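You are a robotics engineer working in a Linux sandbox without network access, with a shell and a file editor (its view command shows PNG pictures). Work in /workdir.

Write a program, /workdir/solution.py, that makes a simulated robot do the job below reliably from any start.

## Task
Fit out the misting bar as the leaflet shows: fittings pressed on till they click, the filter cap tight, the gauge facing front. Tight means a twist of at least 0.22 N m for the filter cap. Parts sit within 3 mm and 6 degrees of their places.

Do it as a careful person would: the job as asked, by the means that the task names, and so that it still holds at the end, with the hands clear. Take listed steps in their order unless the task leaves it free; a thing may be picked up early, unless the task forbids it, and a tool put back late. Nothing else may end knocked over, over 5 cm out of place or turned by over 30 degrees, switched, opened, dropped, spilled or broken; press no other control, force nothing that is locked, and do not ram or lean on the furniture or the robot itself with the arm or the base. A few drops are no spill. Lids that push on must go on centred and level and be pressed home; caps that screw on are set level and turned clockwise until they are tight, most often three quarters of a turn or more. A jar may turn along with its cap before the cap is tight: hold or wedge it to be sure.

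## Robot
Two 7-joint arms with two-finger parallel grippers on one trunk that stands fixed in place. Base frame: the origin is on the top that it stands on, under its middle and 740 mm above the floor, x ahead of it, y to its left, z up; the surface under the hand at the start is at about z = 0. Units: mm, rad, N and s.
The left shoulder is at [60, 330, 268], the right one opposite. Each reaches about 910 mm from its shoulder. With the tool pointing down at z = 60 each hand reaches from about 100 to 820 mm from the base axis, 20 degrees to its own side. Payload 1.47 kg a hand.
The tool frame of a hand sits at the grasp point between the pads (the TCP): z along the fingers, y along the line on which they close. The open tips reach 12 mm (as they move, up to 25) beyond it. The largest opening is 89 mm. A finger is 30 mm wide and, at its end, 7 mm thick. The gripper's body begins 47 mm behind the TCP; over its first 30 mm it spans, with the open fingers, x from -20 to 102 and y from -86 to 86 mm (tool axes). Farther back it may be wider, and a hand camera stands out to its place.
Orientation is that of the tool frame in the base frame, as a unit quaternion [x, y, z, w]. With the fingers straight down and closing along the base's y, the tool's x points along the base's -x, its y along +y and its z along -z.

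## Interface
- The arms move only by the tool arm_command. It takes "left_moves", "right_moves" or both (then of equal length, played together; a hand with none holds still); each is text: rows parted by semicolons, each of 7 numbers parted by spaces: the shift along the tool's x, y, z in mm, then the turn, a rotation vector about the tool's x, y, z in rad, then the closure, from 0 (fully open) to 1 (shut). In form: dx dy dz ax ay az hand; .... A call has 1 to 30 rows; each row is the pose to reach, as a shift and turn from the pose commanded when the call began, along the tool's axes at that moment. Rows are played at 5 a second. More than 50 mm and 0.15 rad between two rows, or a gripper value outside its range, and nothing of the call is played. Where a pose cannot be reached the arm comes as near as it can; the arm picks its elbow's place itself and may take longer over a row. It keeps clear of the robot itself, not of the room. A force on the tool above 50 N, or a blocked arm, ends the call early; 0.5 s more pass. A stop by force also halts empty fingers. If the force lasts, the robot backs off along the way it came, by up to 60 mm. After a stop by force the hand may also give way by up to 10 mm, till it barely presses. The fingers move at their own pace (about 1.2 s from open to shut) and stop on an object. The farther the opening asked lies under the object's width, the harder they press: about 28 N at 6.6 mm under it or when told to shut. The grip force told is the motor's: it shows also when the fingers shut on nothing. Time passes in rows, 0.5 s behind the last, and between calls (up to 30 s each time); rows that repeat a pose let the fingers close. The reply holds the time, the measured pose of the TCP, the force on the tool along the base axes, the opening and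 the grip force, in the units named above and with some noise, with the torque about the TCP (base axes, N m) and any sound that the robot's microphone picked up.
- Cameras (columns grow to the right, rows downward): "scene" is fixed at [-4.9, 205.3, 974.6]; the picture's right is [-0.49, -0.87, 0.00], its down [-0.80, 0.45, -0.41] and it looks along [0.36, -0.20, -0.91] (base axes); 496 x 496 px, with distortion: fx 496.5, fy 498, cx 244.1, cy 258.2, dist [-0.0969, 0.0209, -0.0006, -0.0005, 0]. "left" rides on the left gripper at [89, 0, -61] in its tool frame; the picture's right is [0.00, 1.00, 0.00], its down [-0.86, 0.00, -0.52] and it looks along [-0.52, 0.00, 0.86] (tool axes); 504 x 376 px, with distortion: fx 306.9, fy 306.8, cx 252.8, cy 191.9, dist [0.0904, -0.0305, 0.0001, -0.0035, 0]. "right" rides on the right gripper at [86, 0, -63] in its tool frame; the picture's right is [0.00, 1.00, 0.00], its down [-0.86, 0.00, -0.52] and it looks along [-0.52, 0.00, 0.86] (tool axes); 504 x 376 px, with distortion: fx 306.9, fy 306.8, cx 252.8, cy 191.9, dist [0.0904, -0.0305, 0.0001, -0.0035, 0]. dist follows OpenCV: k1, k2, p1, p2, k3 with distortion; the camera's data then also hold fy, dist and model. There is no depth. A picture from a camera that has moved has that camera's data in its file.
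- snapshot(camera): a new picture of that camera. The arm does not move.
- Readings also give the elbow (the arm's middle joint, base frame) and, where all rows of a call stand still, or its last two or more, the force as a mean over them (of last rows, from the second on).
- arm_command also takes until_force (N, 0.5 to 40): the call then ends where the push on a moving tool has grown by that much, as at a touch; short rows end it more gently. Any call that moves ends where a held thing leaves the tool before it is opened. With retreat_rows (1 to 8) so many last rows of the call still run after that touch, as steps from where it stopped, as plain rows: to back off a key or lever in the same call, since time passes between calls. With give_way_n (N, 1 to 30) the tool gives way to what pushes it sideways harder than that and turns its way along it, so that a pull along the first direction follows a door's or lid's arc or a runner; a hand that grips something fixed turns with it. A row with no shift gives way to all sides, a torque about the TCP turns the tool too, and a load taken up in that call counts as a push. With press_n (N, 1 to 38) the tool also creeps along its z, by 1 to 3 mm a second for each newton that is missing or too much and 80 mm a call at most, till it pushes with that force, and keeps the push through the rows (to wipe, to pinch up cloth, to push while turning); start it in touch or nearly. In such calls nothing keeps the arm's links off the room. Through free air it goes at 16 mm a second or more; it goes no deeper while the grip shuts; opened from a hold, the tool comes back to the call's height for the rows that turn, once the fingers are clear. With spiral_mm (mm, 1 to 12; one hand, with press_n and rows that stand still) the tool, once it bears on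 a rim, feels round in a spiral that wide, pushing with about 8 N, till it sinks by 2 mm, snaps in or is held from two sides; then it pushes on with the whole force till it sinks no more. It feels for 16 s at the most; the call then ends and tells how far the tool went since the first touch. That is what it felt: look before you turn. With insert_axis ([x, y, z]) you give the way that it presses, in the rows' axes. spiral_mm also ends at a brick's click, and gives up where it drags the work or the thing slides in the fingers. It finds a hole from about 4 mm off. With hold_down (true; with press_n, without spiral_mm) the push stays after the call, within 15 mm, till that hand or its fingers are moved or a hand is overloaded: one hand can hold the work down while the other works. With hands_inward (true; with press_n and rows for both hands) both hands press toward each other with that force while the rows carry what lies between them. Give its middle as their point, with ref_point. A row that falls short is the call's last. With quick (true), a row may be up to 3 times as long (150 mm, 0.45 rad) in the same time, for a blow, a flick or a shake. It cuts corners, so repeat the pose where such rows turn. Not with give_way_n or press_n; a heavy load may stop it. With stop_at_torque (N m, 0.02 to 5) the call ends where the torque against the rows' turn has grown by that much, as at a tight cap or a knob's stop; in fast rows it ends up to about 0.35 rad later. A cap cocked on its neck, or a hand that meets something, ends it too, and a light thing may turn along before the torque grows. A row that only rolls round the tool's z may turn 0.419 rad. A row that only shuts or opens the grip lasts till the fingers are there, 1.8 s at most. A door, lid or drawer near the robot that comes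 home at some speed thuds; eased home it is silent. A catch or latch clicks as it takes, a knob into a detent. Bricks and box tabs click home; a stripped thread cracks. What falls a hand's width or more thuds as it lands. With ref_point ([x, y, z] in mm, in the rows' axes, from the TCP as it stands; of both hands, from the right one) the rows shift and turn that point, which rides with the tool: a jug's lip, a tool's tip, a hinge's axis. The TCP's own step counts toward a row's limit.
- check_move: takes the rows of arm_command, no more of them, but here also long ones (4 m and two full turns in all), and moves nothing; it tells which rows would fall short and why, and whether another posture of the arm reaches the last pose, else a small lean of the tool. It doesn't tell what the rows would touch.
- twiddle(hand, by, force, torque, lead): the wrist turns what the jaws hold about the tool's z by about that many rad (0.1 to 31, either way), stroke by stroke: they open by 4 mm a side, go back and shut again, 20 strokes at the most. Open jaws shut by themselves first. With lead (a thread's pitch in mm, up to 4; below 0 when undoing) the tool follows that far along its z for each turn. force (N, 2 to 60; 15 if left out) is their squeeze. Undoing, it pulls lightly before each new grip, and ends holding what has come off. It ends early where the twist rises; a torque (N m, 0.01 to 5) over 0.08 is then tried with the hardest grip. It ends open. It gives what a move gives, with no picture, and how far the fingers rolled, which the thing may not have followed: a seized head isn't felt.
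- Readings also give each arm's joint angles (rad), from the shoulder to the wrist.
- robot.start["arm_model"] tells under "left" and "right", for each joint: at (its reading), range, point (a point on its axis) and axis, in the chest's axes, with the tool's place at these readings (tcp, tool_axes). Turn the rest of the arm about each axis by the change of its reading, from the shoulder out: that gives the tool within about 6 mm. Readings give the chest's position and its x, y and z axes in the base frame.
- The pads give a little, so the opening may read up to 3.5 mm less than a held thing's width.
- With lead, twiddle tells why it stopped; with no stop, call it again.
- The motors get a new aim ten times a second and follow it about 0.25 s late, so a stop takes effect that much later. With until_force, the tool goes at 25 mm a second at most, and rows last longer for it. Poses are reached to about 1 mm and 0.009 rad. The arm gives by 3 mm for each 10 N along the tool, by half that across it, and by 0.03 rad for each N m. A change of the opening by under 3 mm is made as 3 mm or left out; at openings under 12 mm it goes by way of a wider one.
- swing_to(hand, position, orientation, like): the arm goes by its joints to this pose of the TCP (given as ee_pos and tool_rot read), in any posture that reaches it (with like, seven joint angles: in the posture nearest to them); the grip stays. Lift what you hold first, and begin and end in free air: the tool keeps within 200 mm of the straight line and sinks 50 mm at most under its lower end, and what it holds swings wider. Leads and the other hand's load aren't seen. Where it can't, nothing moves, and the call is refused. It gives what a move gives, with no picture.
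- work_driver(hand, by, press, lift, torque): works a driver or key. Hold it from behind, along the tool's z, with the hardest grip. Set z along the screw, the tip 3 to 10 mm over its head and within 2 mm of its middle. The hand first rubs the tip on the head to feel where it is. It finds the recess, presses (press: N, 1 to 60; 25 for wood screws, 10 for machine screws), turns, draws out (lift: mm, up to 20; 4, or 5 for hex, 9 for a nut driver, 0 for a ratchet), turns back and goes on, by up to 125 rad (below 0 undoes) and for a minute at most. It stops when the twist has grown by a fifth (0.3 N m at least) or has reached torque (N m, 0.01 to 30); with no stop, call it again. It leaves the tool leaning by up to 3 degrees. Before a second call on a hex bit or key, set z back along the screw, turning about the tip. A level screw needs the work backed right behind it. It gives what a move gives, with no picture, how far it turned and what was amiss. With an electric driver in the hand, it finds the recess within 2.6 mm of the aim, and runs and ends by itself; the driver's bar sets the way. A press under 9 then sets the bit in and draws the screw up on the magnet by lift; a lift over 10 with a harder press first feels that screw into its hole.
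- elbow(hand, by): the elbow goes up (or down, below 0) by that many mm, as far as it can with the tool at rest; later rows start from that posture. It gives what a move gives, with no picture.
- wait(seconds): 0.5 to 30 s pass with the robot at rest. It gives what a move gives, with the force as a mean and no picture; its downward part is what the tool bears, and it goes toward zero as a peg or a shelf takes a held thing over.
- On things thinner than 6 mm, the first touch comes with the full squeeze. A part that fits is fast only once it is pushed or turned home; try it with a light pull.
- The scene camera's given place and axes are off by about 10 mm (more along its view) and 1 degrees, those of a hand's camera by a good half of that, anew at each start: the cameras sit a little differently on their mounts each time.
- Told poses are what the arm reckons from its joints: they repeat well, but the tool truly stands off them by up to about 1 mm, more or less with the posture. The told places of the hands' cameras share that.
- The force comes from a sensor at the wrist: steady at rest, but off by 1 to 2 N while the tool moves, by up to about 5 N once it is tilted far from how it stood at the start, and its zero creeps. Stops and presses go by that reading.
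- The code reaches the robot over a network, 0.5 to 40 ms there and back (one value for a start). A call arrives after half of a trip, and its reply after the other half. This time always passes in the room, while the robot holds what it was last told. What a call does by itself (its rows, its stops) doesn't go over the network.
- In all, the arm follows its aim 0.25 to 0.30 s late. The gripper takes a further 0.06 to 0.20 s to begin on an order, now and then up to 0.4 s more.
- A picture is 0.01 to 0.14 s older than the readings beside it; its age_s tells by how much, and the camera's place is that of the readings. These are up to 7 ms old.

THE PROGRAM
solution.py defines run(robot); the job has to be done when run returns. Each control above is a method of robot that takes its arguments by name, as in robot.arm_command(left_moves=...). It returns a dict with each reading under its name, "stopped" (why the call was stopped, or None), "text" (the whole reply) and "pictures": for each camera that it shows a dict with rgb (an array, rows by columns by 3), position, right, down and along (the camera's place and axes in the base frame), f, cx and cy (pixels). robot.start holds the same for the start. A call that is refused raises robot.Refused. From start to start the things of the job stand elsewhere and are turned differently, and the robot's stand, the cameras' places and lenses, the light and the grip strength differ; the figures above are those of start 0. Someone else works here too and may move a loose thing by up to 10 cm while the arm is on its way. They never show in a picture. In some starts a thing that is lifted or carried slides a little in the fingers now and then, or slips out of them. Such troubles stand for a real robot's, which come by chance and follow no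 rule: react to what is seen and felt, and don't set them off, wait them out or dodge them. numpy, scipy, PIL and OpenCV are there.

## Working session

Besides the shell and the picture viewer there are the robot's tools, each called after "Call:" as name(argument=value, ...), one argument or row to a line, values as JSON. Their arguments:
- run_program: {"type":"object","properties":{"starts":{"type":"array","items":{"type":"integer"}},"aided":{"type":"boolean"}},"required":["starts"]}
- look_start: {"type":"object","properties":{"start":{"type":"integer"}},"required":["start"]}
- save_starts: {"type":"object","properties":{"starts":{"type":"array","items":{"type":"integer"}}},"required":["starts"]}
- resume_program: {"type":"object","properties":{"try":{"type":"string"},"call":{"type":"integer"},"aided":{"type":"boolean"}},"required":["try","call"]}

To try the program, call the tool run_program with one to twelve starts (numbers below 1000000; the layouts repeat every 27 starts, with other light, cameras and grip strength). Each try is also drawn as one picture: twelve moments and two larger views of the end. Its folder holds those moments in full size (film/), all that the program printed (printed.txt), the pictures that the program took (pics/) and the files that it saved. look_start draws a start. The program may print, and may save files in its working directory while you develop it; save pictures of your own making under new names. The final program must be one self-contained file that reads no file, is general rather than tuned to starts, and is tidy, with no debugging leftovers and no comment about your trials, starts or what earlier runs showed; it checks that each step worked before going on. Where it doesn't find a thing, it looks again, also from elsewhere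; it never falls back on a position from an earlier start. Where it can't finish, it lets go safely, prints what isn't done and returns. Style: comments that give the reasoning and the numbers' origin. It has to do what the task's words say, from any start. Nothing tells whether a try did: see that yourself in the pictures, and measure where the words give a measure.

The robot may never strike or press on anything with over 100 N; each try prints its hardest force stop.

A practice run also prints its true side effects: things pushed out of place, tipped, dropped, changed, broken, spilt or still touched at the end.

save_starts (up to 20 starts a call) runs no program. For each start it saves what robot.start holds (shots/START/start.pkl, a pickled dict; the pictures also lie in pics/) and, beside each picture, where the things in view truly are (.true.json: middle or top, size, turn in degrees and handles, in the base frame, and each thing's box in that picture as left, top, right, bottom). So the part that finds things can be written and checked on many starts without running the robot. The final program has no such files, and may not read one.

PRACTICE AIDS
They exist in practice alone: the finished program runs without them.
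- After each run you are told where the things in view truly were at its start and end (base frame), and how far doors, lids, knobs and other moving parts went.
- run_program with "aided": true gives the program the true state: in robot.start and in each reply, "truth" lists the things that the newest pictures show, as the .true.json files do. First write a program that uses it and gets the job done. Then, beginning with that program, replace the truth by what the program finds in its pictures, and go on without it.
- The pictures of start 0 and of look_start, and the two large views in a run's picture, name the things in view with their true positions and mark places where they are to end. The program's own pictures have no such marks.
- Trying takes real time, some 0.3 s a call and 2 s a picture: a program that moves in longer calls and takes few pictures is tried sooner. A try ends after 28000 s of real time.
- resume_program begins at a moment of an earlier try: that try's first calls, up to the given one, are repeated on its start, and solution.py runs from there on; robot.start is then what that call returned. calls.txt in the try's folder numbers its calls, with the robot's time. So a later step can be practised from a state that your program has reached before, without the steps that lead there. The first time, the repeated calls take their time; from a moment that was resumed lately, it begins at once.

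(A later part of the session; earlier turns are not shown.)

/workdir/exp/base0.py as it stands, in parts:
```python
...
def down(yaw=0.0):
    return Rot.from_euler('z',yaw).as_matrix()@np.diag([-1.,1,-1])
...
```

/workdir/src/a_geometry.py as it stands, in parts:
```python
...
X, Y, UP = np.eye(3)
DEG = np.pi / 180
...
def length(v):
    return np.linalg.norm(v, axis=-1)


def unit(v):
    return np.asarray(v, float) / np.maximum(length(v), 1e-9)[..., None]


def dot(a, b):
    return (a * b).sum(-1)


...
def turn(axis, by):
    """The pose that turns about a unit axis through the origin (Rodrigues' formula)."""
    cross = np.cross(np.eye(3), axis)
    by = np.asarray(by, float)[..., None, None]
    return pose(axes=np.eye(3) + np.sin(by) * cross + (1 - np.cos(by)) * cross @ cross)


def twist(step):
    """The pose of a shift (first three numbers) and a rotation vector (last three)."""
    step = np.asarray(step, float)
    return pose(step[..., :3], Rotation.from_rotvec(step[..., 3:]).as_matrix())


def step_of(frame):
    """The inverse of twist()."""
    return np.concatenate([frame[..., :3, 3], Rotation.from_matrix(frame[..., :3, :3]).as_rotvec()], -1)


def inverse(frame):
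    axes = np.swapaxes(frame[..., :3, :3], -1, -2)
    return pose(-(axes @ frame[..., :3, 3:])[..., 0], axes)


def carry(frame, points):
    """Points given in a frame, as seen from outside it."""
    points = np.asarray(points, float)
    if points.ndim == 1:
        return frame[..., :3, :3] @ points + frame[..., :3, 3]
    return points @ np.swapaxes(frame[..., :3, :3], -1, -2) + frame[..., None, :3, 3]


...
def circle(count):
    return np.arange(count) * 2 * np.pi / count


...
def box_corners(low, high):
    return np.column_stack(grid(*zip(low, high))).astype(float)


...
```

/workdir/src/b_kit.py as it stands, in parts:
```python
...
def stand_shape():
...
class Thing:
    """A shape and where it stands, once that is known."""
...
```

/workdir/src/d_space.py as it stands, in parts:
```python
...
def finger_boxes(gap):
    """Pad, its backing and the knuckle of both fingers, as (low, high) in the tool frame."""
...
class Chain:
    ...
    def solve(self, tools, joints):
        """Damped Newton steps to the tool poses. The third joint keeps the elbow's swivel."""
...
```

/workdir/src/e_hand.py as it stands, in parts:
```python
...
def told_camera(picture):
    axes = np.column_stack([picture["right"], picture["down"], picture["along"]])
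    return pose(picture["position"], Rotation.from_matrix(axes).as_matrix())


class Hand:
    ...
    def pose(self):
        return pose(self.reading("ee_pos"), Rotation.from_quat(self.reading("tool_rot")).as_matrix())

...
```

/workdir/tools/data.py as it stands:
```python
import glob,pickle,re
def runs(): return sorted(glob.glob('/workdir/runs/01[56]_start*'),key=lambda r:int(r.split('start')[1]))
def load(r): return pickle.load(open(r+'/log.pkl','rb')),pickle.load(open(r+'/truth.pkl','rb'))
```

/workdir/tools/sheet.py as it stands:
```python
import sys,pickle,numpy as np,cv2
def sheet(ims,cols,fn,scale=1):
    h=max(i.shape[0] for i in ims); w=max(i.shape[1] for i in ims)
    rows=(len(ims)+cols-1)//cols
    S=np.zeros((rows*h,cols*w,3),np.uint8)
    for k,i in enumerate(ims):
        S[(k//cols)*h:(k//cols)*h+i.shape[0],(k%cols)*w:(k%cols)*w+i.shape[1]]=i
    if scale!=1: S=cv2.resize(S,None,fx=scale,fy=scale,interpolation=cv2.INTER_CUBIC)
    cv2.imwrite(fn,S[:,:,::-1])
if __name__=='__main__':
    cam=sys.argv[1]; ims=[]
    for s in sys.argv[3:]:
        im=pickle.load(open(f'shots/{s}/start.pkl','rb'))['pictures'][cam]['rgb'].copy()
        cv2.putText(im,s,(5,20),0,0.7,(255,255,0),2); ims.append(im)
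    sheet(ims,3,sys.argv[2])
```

View /workdir/view/a.png

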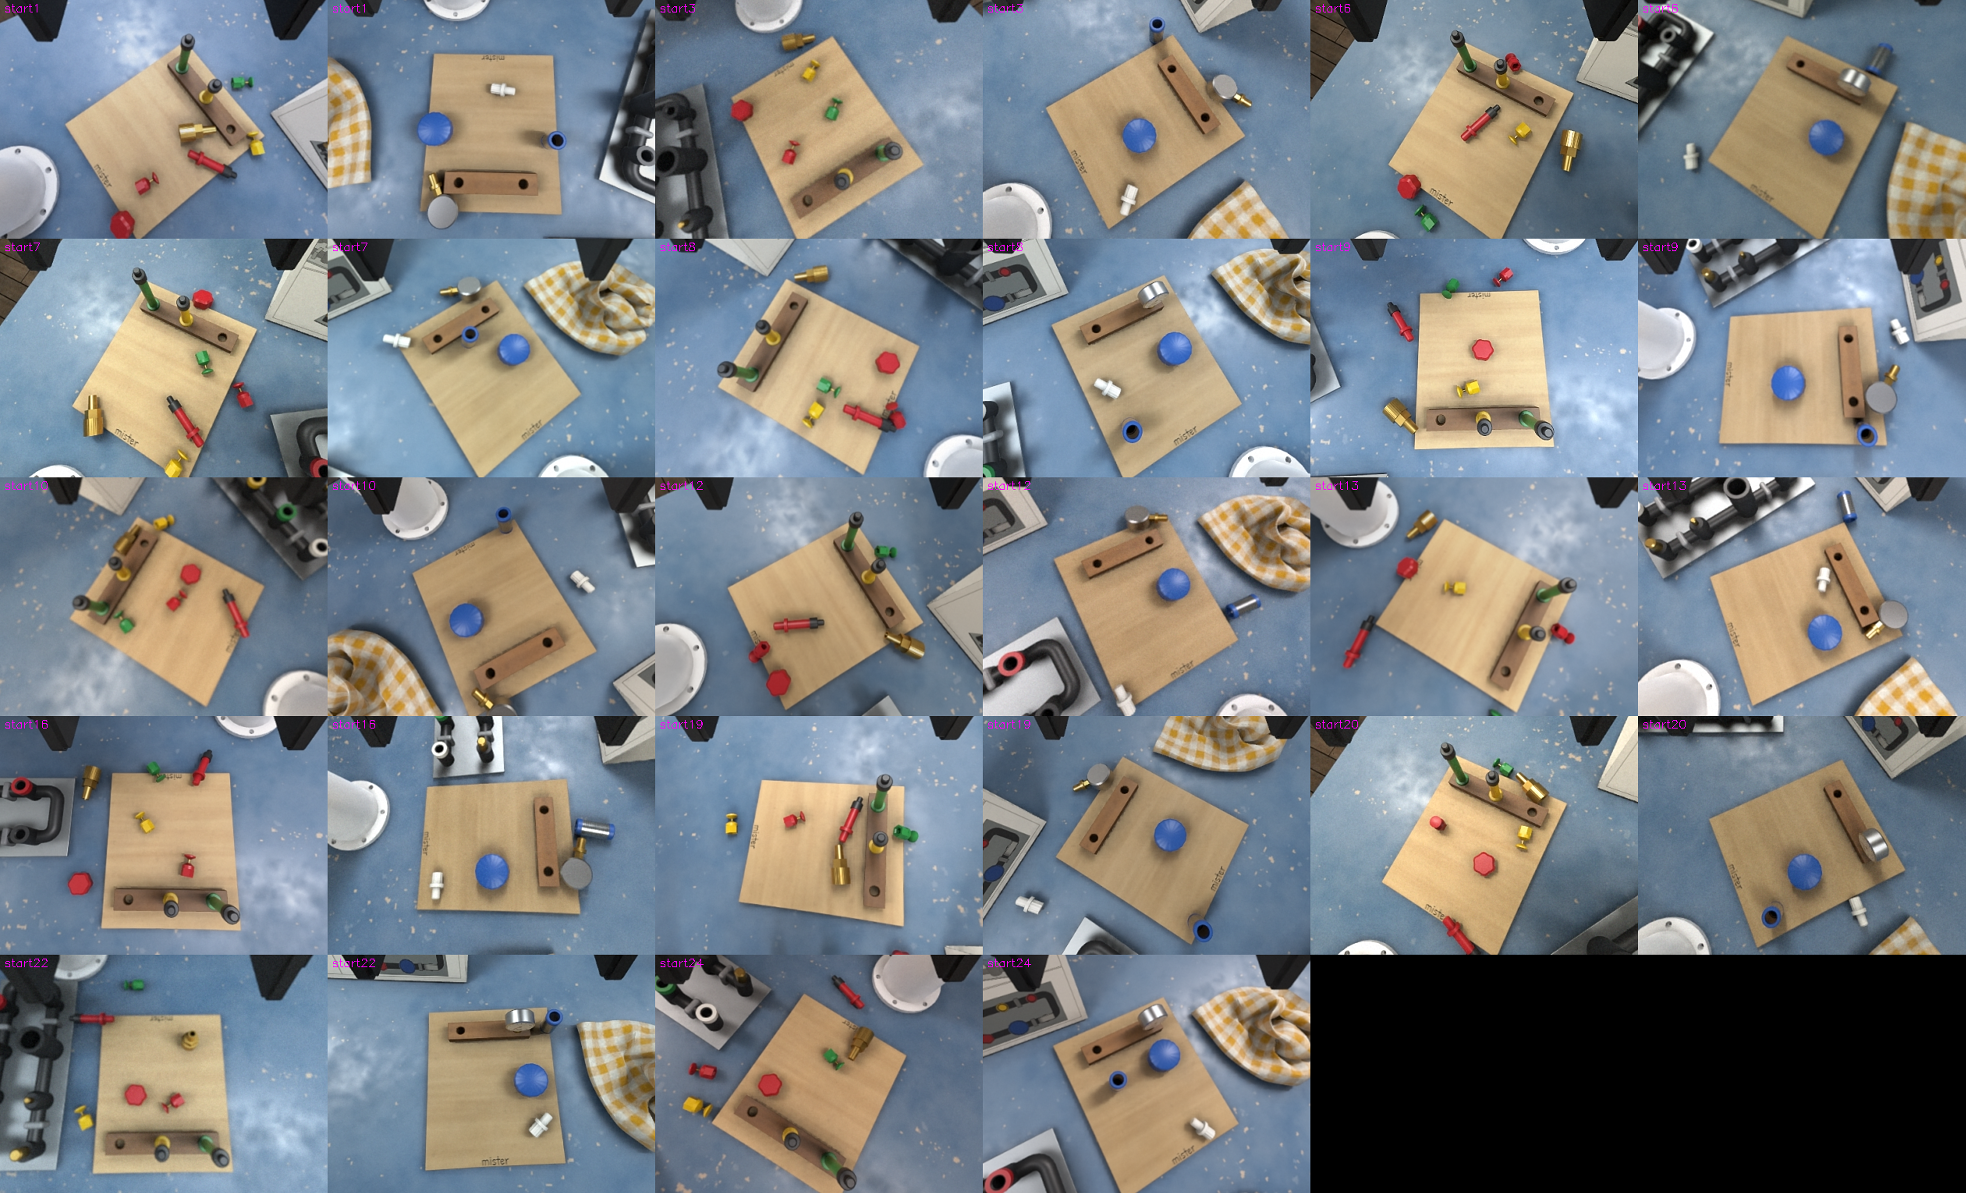

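```bash
cd /workdir
cat > src/c_vision.py <<'E'


# --------------------------------------------------------------------------------------
# Seeing. Pictures become maps of how well each pixel fits each colour of the kit; a thing
# is located by laying its outline on the edges of these maps in several pictures at once.
# --------------------------------------------------------------------------------------

COLOURS = ["red", "yellow", "green", "blue", "white", "brass", "metal", "black", "wood", "rack", "table", "none"]


def ramp(value, zero, one):
    return np.clip((value - zero) / (one - zero), 0, 1)


def colour_maps(rgb):
    """Membership from 0 to 1 in each colour. Log ratios to green don't change with shade."""
    level = np.log(cv2.GaussianBlur(rgb.astype(np.float32), (0, 0), 0.6) + 8)
    u, v = level[..., 0] - level[..., 1], level[..., 2] - level[..., 1]
    light = level.max(-1)
    light = light - np.median(light)
    grey = ramp(np.hypot(u, v), 0.28, 0.14)
    gold = ramp(v, -0.5, -0.8) * ramp(u, -0.25, -0.05) * ramp(u, 0.8, 0.55)
    maps = {
        "red": ramp(u + 0.5 * v, 0.4, 0.75),
        "yellow": gold,
        "brass": gold,
        "green": ramp(-u - v, 0.3, 0.7) * ramp(u, -0.1, -0.35),
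        "blue": ramp(v - 0.3 * u, 0.45, 0.7),
        "white": grey * ramp(light, -0.5, -0.1),
        "metal": grey,
        "black": ramp(light, -0.5, -0.9) * ramp(np.hypot(u, v), 0.6, 0.35),
        "wood": ramp(v, -0.12, -0.25) * ramp(v, -0.75, -0.55) * ramp(u, 0.4, 0.28),
        "rack": ramp(u, 0.26, 0.36) * ramp(u, 0.8, 0.6) * ramp(v, -0.1, -0.2),
        "table": ramp(v - u, 0.1, 0.3) * ramp(v - 0.3 * u, 0.7, 0.45),
        "none": np.zeros_like(u),
    }
    return np.uint8(np.stack([maps[c] for c in COLOURS]) * 255)


def sample(image, pixels):
    """Bilinear look-up at pixels (rows, columns, 2); zero outside the picture."""
    return cv2.remap(image, pixels.astype(np.float32), None, cv2.INTER_LINEAR).astype(np.float32)


class View:
    """A picture of a hand's camera."""

    def __init__(self, picture, hand):
        self.hand, self.tool, self.gap, self.told = hand, hand.pose, hand.gap, told_camera(picture)
        self.rgb = np.ascontiguousarray(picture["rgb"])
        self.maps = colour_maps(self.rgb)
        self.focal = np.array([picture["f"], picture.get("fy", picture["f"])])
        self.centre = np.array([picture["cx"], picture["cy"]])
        self.lens = np.asarray(picture.get("dist", np.zeros(5)), float)
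        self.mask_fingers()

    @property
    def camera(self):
        return self.told @ self.hand.correction

    @property
    def eye(self):
        return self.camera[:3, 3]

    def project(self, points):
        local = carry(inverse(self.camera), points)
        # Points far outside the field of view are held at its rim, where the lens model still holds.
        flat = np.clip(local[..., :2] / np.maximum(local[..., 2:], 1e-3), -1.3, 1.3)
        x, y = flat[..., 0], flat[..., 1]
        k1, k2, p1, p2, k3 = self.lens
        square = x * x + y * y
        radial = 1 + square * (k1 + square * (k2 + square * k3))
        bent = np.stack([x * radial + 2 * p1 * x * y + p2 * (square + 2 * x * x),
                         y * radial + 2 * p2 * x * y + p1 * (square + 2 * y * y)], -1)
        return bent * self.focal + self.centre

    def cover(self, image, corners, value):
        """Paints the outline of a convex solid."""
        if carry(inverse(self.camera), corners)[:, 2].min() > 5:
            cv2.fillConvexPoly(image, cv2.convexHull(np.int32(np.round(self.project(corners)))), value)

    def mask_fingers(self):
        """`open` marks the pixels that the fingers don't hide; more is left out while the
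        camera's place on the hand is still uncertain."""
        self.open = np.zeros(self.rgb.shape[:2], np.uint8)
        self.open[2:-2, 2:-2] = 255
        slack = 0.0 if self.hand.calibrated else 9.0
        for low, high in finger_boxes(self.gap)[[0, 1, 2, 4, 5, 6]]:
            self.cover(self.open, carry(self.tool, box_corners(low - slack, high + slack)), 0)

    def colour_at(self, colours, pixels):
        """Membership of each pixel (nearest look-up) in its colour, and whether it is in view."""
        rows, columns = self.open.shape
        u = np.clip(pixels[..., 0] + 0.5, 0, columns - 1).astype(int)
        v = np.clip(pixels[..., 1] + 0.5, 0, rows - 1).astype(int)
        return self.maps[colours, v, u] / 255, self.open[v, u] > 0


def struck(shape, eye, points, reach, colours=None):
    """Whether the line from the eye through each point, `reach` times as long, meets a piece
    (of the point's colour, if colours are given). All in the shape's frame."""
    rays = (points - eye) * reach
    towards = shape.middles - eye
    along = np.clip(rays @ towards.T / dot(rays, rays)[:, None], 0, 1)
    near = dot(towards, towards) - 2 * along * (rays @ towards.T) + along ** 2 * dot(rays, rays)[:, None] < shape.radii ** 2
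    ray, piece = np.nonzero(near if colours is None else near & (colours[:, None] == shape.colours))
    height = (shape.planes[..., :3] @ eye + shape.planes[..., 3])[piece]
    rate = (shape.planes[piece, :, :3] @ rays[ray, :, None])[..., 0]
    share = -height / np.where(np.abs(rate) < 1e-9, 1e-9, rate)
    enter = np.where(rate < -1e-9, share, 0).max(1, initial=0)
    leave = np.where(rate >= -1e-9, share, 1).min(1, initial=1)
    result = np.zeros(len(points), bool)
    result[ray[enter < leave]] = True
    return result


class Outline:
    """The points of a shape's outline that a view shows, with the way out of it at each."""

    def __init__(self, view, shape, frame, others=()):
        self.view = view
        eye = carry(inverse(frame), view.eye)
        sight = shape.points - eye
        facing = dot(shape.normals, sight[:, None])
        colours = shape.colours[shape.owner]
        rim = np.flatnonzero((facing[:, 0] * facing[:, 1] < 0) & (colours != "none"))
        points, colours = shape.points[rim], colours[rim]
        out = unit(np.cross(shape.tangents[rim], sight[rim]))
        out *= np.sign(dot(out, shape.normals[rim].sum(1)))[:, None]
        # A point counts if nothing hides it, and if no piece of its own colour lies beside it.
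        lifted = points + 0.1 * out - 0.4 * unit(sight[rim])
        beside = points + out * length(sight[rim])[:, None] * 1.5 / view.focal[0]
        shown = ~struck(shape, eye, lifted, 1) & ~struck(shape, eye, beside, 2, colours)
        self.whole = shown.sum()
        for other in others:
            into = inverse(other.pose)
            shown &= ~struck(other.shape, carry(into, view.eye), carry(into @ frame, lifted), 0.99)
        shown &= view.colour_at(0, view.project(carry(frame, points)))[1]
        self.points, self.out = points[shown], out[shown]
        self.colours = np.array([COLOURS.index(c) for c in colours[shown]], int)
        self.pieces = shape.owner[rim][shown]

    def match(self, frame, reach):
        """Searches `reach` pixels in and out for the edge at which each point's colour ends.
        Returns the points, their pixels per mm of motion, the edges' offsets and their clarity."""
        view = self.view
        points, out = carry(frame, self.points), self.out @ frame[:3, :3].T
        pixels = view.project(points)
        way = view.project(points + 0.1 * out) - pixels
        offsets = np.arange(-reach - 2, reach + 2.1, 0.5)
        line = pixels[:, None] + unit(way)[:, None] * offsets[:, None]
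        member = np.zeros(line.shape[:2], np.float32)
        for colour in np.unique(self.colours):
            member[self.colours == colour] = sample(view.maps[colour], line[self.colours == colour]) / 255
        rgb, in_view = sample(view.rgb, line), sample(view.open, line) > 250
        # The colour must end within 2 px of the edge; the picture's own slope then places it finely.
        ending = np.maximum(member[:, :-8] - member[:, 8:], 0) * (in_view[:, :-8] & in_view[:, 8:])
        slope = length(rgb[:, 6:-2] - rgb[:, 2:-6])
        offsets = offsets[4:-4]
        merit = ending * np.sqrt(slope) * np.exp(-0.5 * (offsets / reach) ** 2)
        best, row = merit.argmax(1), np.arange(len(points))
        near = np.abs(offsets - offsets[best, None]) <= 1.5
        peak = np.maximum(slope - 0.7 * (slope * near).max(1, keepdims=True), 0) * near + 1e-6 * near
        clarity = ending[row, best] * ramp(slope[row, best], 4, 14)
        return points, out * 10 * length(way)[:, None], peak @ offsets / peak.sum(1), clarity


FREE = np.array([8, 8, 8, 0.4, 0.4, 0.4])  # how far a first guess may be off: mm and rad, along the base axes
FLAT = np.array([15, 15, 1e-3, 1e-6, 1e-6, 0.1])  # the same for a thing that stands flat on the table


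def outlines(views, shape, frame, others=()):
    found = [Outline(view, shape, frame, others) for view in views]
    return [o for o in found if len(o.points) >= 6]


def edge_equations(outline, frame, reach, pivot):
    """The weighted rows that tie a small motion about the pivot to the edges found."""
    points, rate, offset, clarity = outline.match(frame, reach)
    weight = np.sqrt(clarity / (1 + (offset / (0.35 * reach)) ** 2))
    # The errors of one picture go together, so its points count as 30 at the most.
    weight *= np.sqrt(min(1, 30 / len(points))) / 0.4
    return np.hstack([rate, np.cross(points - pivot, rate)]) * weight[:, None], offset * weight


def about(pivot, step):
    return pose(pivot) @ twist(step) @ pose(-pivot)


def fit(views, shape, frame, spread=FREE, others=(), reaches=(6, 4, 3, 2), axes=np.eye(3)):
    """Moves a shape till its outline lies on the edges (Gauss-Newton). `spread` tells how
    far, along and about `axes`, it is likely to be from the pose given."""
    basis = np.kron(np.eye(2), axes) * spread
    moved = np.zeros(6)
    for reach in reaches:
        seen = outlines(views, shape, frame, others)
        for _ in range(2 if seen else 0):
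            pivot = carry(frame, shape.middle)
            rows, offsets = (np.concatenate(part) for part in zip(*(edge_equations(o, frame, reach, pivot) for o in seen)))
            rows = rows @ basis
            step = np.linalg.solve(rows.T @ rows + np.eye(6), rows.T @ offsets - moved)
            moved += step
            frame = about(pivot, basis @ step) @ frame
    return frame


def agreement(views, shape, frame, others=()):
    """The share of a shape's visible outline that lies on an edge of the right colour."""
    shares, weights = [], []
    for outline in outlines(views, shape, frame, others):
        _, _, offset, clarity = outline.match(frame, 3)
        shares.append(np.mean(np.sqrt(clarity) * np.exp(-0.5 * (offset / 1.2) ** 2)))
        weights.append(len(offset) / outline.whole)
    # Half a picture of no agreement is counted in, so that a glimpse proves little.
    return np.dot(shares, weights) / (sum(weights) + 0.25)


def calibrate(hand, views, things, reaches=(14, 10, 7, 5, 3, 2, 2)):
    """Finds the camera's true place on its hand together with the poses of flat-standing
    things: only the right place makes pictures from different sides agree."""
    size = 6 * len(things)
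    spread = np.r_[np.tile(FLAT, len(things)), 8, 8, 8, 0.012, 0.012, 0.012]  # the task's own figures
    moved = np.r_[np.zeros(size), step_of(hand.correction)] / spread
    for reach in reaches:
        seen = [(k, o) for k, t in enumerate(things) for o in outlines(views, t.shape, t.pose)]
        for _ in range(3):
            normal, right = np.eye(size + 6), -moved
            for k, outline in seen:
                thing, view = things[k], outline.view
                rows, offsets = edge_equations(outline, thing.pose, reach, thing.middle)
                full = np.zeros((len(rows), size + 6))
                full[:, 6 * k:6 * k + 6] = rows
                if view.hand is hand:
                    about_eye = np.hstack([rows[:, :3], rows[:, 3:] + np.cross(thing.middle - view.eye, rows[:, :3])])
                    full[:, size:] = -about_eye @ np.kron(np.eye(2), view.camera[:3, :3])
                full *= spread
                normal, right = normal + full.T @ full, right + full.T @ offsets
            step = np.linalg.solve(normal, right)
            moved, step = moved + step, (step * spread).reshape(-1, 6)
            for thing, own in zip(things, step):
                thing.pose = about(thing.middle, own) @ thing.pose
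            hand.correction = hand.correction @ twist(step[-1])
E
cat > tools/dev.py <<'E'
import sys,pickle,time,glob
sys.path.insert(0,'/workdir/tools')
from data import *
from sheet import sheet
import os
exec(''.join(open(f).read() for f in sorted(glob.glob('/workdir/src/[a-z]_*.py'))))
np.set_printoptions(precision=2,suppress=True,linewidth=190)
class FakeHand:
    def __init__(s,side): s.side=side; s.correction=pose(); s.calibrated=False
    def at(s,r): s.pose=pose(r[s.side+'_ee_pos'],Rotation.from_quat(r[s.side+'_tool_rot']).as_matrix()); s.gap=r[s.side+'_finger_gap']; return s
def views_of(run,corr=False):
    L,T=load(run); H={s:FakeHand(s) for s in('left','right')}; V=[]
    if corr:
        C=pickle.load(open(run+'/corr.pkl','rb'))
        for s in H: H[s].correction=C[s]; H[s].calibrated=True
    for tag,h,r,last in L:
        v=View(r['pictures'][h],H[h].at(last)); v.tag=tag; V.append(v)
    return V,T,H
def flat(t,extra=0): return pose((t['centre'][0],t['centre'][1],0))@turn(UP,t['yaw']*DEG+extra)
def overlay(v,items,zoom=3,size=None,centre=None,others=()):
    im=cv2.resize(v.rgb,None,fx=zoom,fy=zoom,interpolation=cv2.INTER_CUBIC)
    for shape,frame in items:
        o=Outline(v,shape,frame,others)
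        for p in v.project(carry(frame,o.points)): cv2.circle(im,tuple(np.int32(np.round((p+.5)*zoom-.5))),0 if zoom<3 else 1,(255,0,255),-1)
    if size:
        c=(v.project(centre)+.5)*zoom; im=cv2.getRectSubPix(im,(size,size),(float(c[0]),float(c[1])))
    return np.ascontiguousarray(im[::-1,::-1])
E
cat > /tmp/t.py <<'E'
exec(open('/workdir/tools/dev.py').read())
ims=[]
for r in runs():
    V,T,H=views_of(r); out={}; print(r[-7:],end=' ')
    for s in H:
        st=Thing('s',stand_shape()); st.pose=flat(T['misting bar stand']); t=time.time()
        vs=[v for v in V if v.hand.side==s and v.tag in('stand','high')]
        calibrate(H[s],vs,[st]); out[s]=H[s].correction
        e=step_of(st.pose@inverse(flat(T['misting bar stand'])))
        m=inverse(vs[0].tool)@vs[0].camera
        print(s[0],len(vs),step_of(H[s].correction)*[1,1,1,100,100,100],st.pose[:2,3]-T['misting bar stand']['centre'][:2],'%.2f'%(e[5]/DEG),'ag %.2f'%agreement(vs,st.shape,st.pose),'%.1fs'%(time.time()-t),m[:3,3],end='\n        ')
        out[s+'_stand']=st.pose
    print('L-R',step_of(inverse(out['left_stand'])@out['right_stand'])[[0,1,5]]*[1,1,57])
    pickle.dump(out,open(r+'/corr.pkl','wb'))
    if len(ims)<4: ims+=[overlay(v,[(st.shape,st.pose)],2) for v in vs[3:5]]
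sheet(ims,2,'view/a.png')
E
python3 /tmp/t.py
```

```text
_start1 l 8 [ 1.79  2.98  1.95 -0.17 -0.73  1.28] [-0.09 -0.05] -0.80 ag 0.70 0.3s [ 83.12   2.07 -62.49]
        r 6 [-1.83 -3.38  5.31  0.28  1.08 -0.39] [-0.61 -0.03] -0.20 ag 0.68 0.2s [ 86.1   -2.49 -55.12]
        L-R [-0.49 -0.18  0.6 ]
_start3 l 8 [-2.75 -2.77 10.54 -0.94 -0.11 -0.34] [ 1.15 -0.07] -0.57 ag 0.64 0.3s [ 83.35  -2.53 -52.41]
        r 8 [-2.97 -4.08  5.24  1.35 -0.37  0.36] [1.86 0.11] -0.70 ag 0.67 0.3s [ 86.9   -2.42 -54.85]
        L-R [-0.66 -0.34 -0.13]
_start6 l 8 [ 2.48  4.32  0.91  0.2   1.05 -0.12] [0.44 1.05] 0.14 ag 0.76 0.3s [ 81.97   1.82 -64.17]
        r 8 [-6.   -5.6   9.85  0.19  0.94 -0.78] [ 0.46 -0.02] 0.13 ag 0.66 0.3s [ 84.68  -5.26 -50.18]
        L-R [ 0.08 -1.07 -0.01]
_start7 l 8 [ 0.32 -1.93  3.39 -1.66 -0.28 -0.15] [ 1.66 -0.86] 0.38 ag 0.69 0.3s [ 85.78   0.66 -59.15]
        r 8 [-4.52  3.47 -6.53  0.09  0.33  0.32] [ 0.33 -0.92] 0.31 ag 0.71 0.3s [ 85.93  -4.16 -69.46]
        L-R [-1.1   0.76 -0.07]
_start8 l 8 [ 1.04 -3.49 10.24  0.08  0.35 -0.32] [0.94 1.51] -0.09 ag 0.63 0.3s [ 83.57   0.5  -52.05]
        r 8 [-0.27 -1.19 14.57  0.84 -0.29  0.2 ] [ 0.67 -0.34] -0.10 ag 0.68 0.3s [ 78.71   0.31 -49.14]
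        L-R [-0.09  1.87 -0.01]
_start9 l 6 [ 6.28 -2.79  1.04  0.83  0.59 -0.05] [-0.98 -0.34] -0.59 ag 0.76 0.2s [ 88.44   6.54 -60.37]
        r 8 [-6.33  0.99  1.95 -1.42  0.03  0.41] [-0.47 -0.22] -0.22 ag 0.65 0.3s [ 83.46  -6.88 -60.52]
        L-R [ 0.51 -0.14  0.36]
start10 l 8 [ 8.54 -1.29 -2.8   1.23 -0.55 -0.21] [-0.69  1.6 ] -0.42 ag 0.67 0.3s [ 88.27   8.73 -64.28]
        r 8 [ 5.84  2.12  0.64 -0.49 -0.75  0.79] [0.32 0.73] -0.49 ag 0.66 0.3s [ 83.73   6.77 -62.1 ]
        L-R [ 1.27 -0.38 -0.07]
start12 l 8 [ 5.35 -1.57 -2.12 -0.25 -0.02 -0.2 ] [-0.74  0.22] 0.47 ag 0.72 0.3s [ 88.03   5.44 -64.15]
        r 8 [-2.2  -5.75  5.74  0.62  0.52 -0.09] [0.45 0.21] 0.41 ag 0.64 0.3s [ 88.12  -1.16 -53.51]
        L-R [ 0.09  1.2  -0.06]
start13 l 8 [ 3.38  1.09  4.49  0.6  -0.17  0.88] [0.62 0.09] -0.42 ag 0.68 0.3s [ 81.92   3.53 -59.56]
        r 8 [-2.67 -0.09  3.55  0.48  0.59  0.01] [ 0.26 -0.44] -0.17 ag 0.70 0.3s [ 83.03  -2.47 -58.3 ]
        L-R [-0.4  -0.5   0.25]
start16 l 6 [ 4.19 -1.43 -1.06 -0.76  1.03 -0.37] [ 0.06 -0.75] 0.19 ag 0.75 0.2s [ 87.61   4.19 -63.12]
        r 8 [ 0.59  0.   -2.53  0.53  0.56  0.32] [ 0.8  -0.89] 0.28 ag 0.73 0.3s [ 87.57   0.44 -64.08]
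        L-R [-0.14 -0.73  0.09]
start19 l 8 [ 0.33 -0.64  2.59  0.8   0.92  0.2 ] [-0.39  0.41] -0.21 ag 0.67 0.3s [ 85.75   1.   -59.87]
        r 8 [ 8.44 -4.72 -4.89 -0.73  0.14 -0.31] [ 2.08 -0.41] -0.16 ag 0.61 0.3s [ 93.29   8.22 -62.84]
        L-R [0.76 2.49 0.04]
start20 l 8 [-4.16  0.1   4.7   0.54 -0.14  0.75] [-0.74 -0.56] -0.04 ag 0.75 0.3s [ 83.59  -3.92 -58.73]
        r 8 [ 0.73 -2.3   4.93 -0.08  0.48 -0.85] [0.01 0.36] 0.25 ag 0.69 0.3s [ 85.65   0.89 -55.85]
        L-R [-0.21 -1.17  0.28]
start22 l 8 [-3.29  5.22  0.22 -0.71 -0.45  1.36] [ 0.62 -0.36] -0.24 ag 0.67 0.3s [ 81.42  -3.12 -65.42]
        r 5 [-1.61 -1.12  2.02  0.19  0.12 -0.08] [ 1.09 -1.6 ] -0.33 ag 0.68 0.1s [ 85.79  -0.62 -59.48]
        L-R [-0.5   1.23 -0.09]
start24 l 7 [-2.75  1.33 13.46 -0.44  0.51  0.53] [-0.85  0.23] 0.37 ag 0.69 0.2s [ 77.82  -2.49 -52.11]
        r 8 [ 2.46  2.99  4.94  0.05 -0.65  0.69] [-1.44  0.59] 0.38 ag 0.70 0.3s [ 81.43   2.3  -59.07]
        L-R [-0.34 -0.6   0.01]
```

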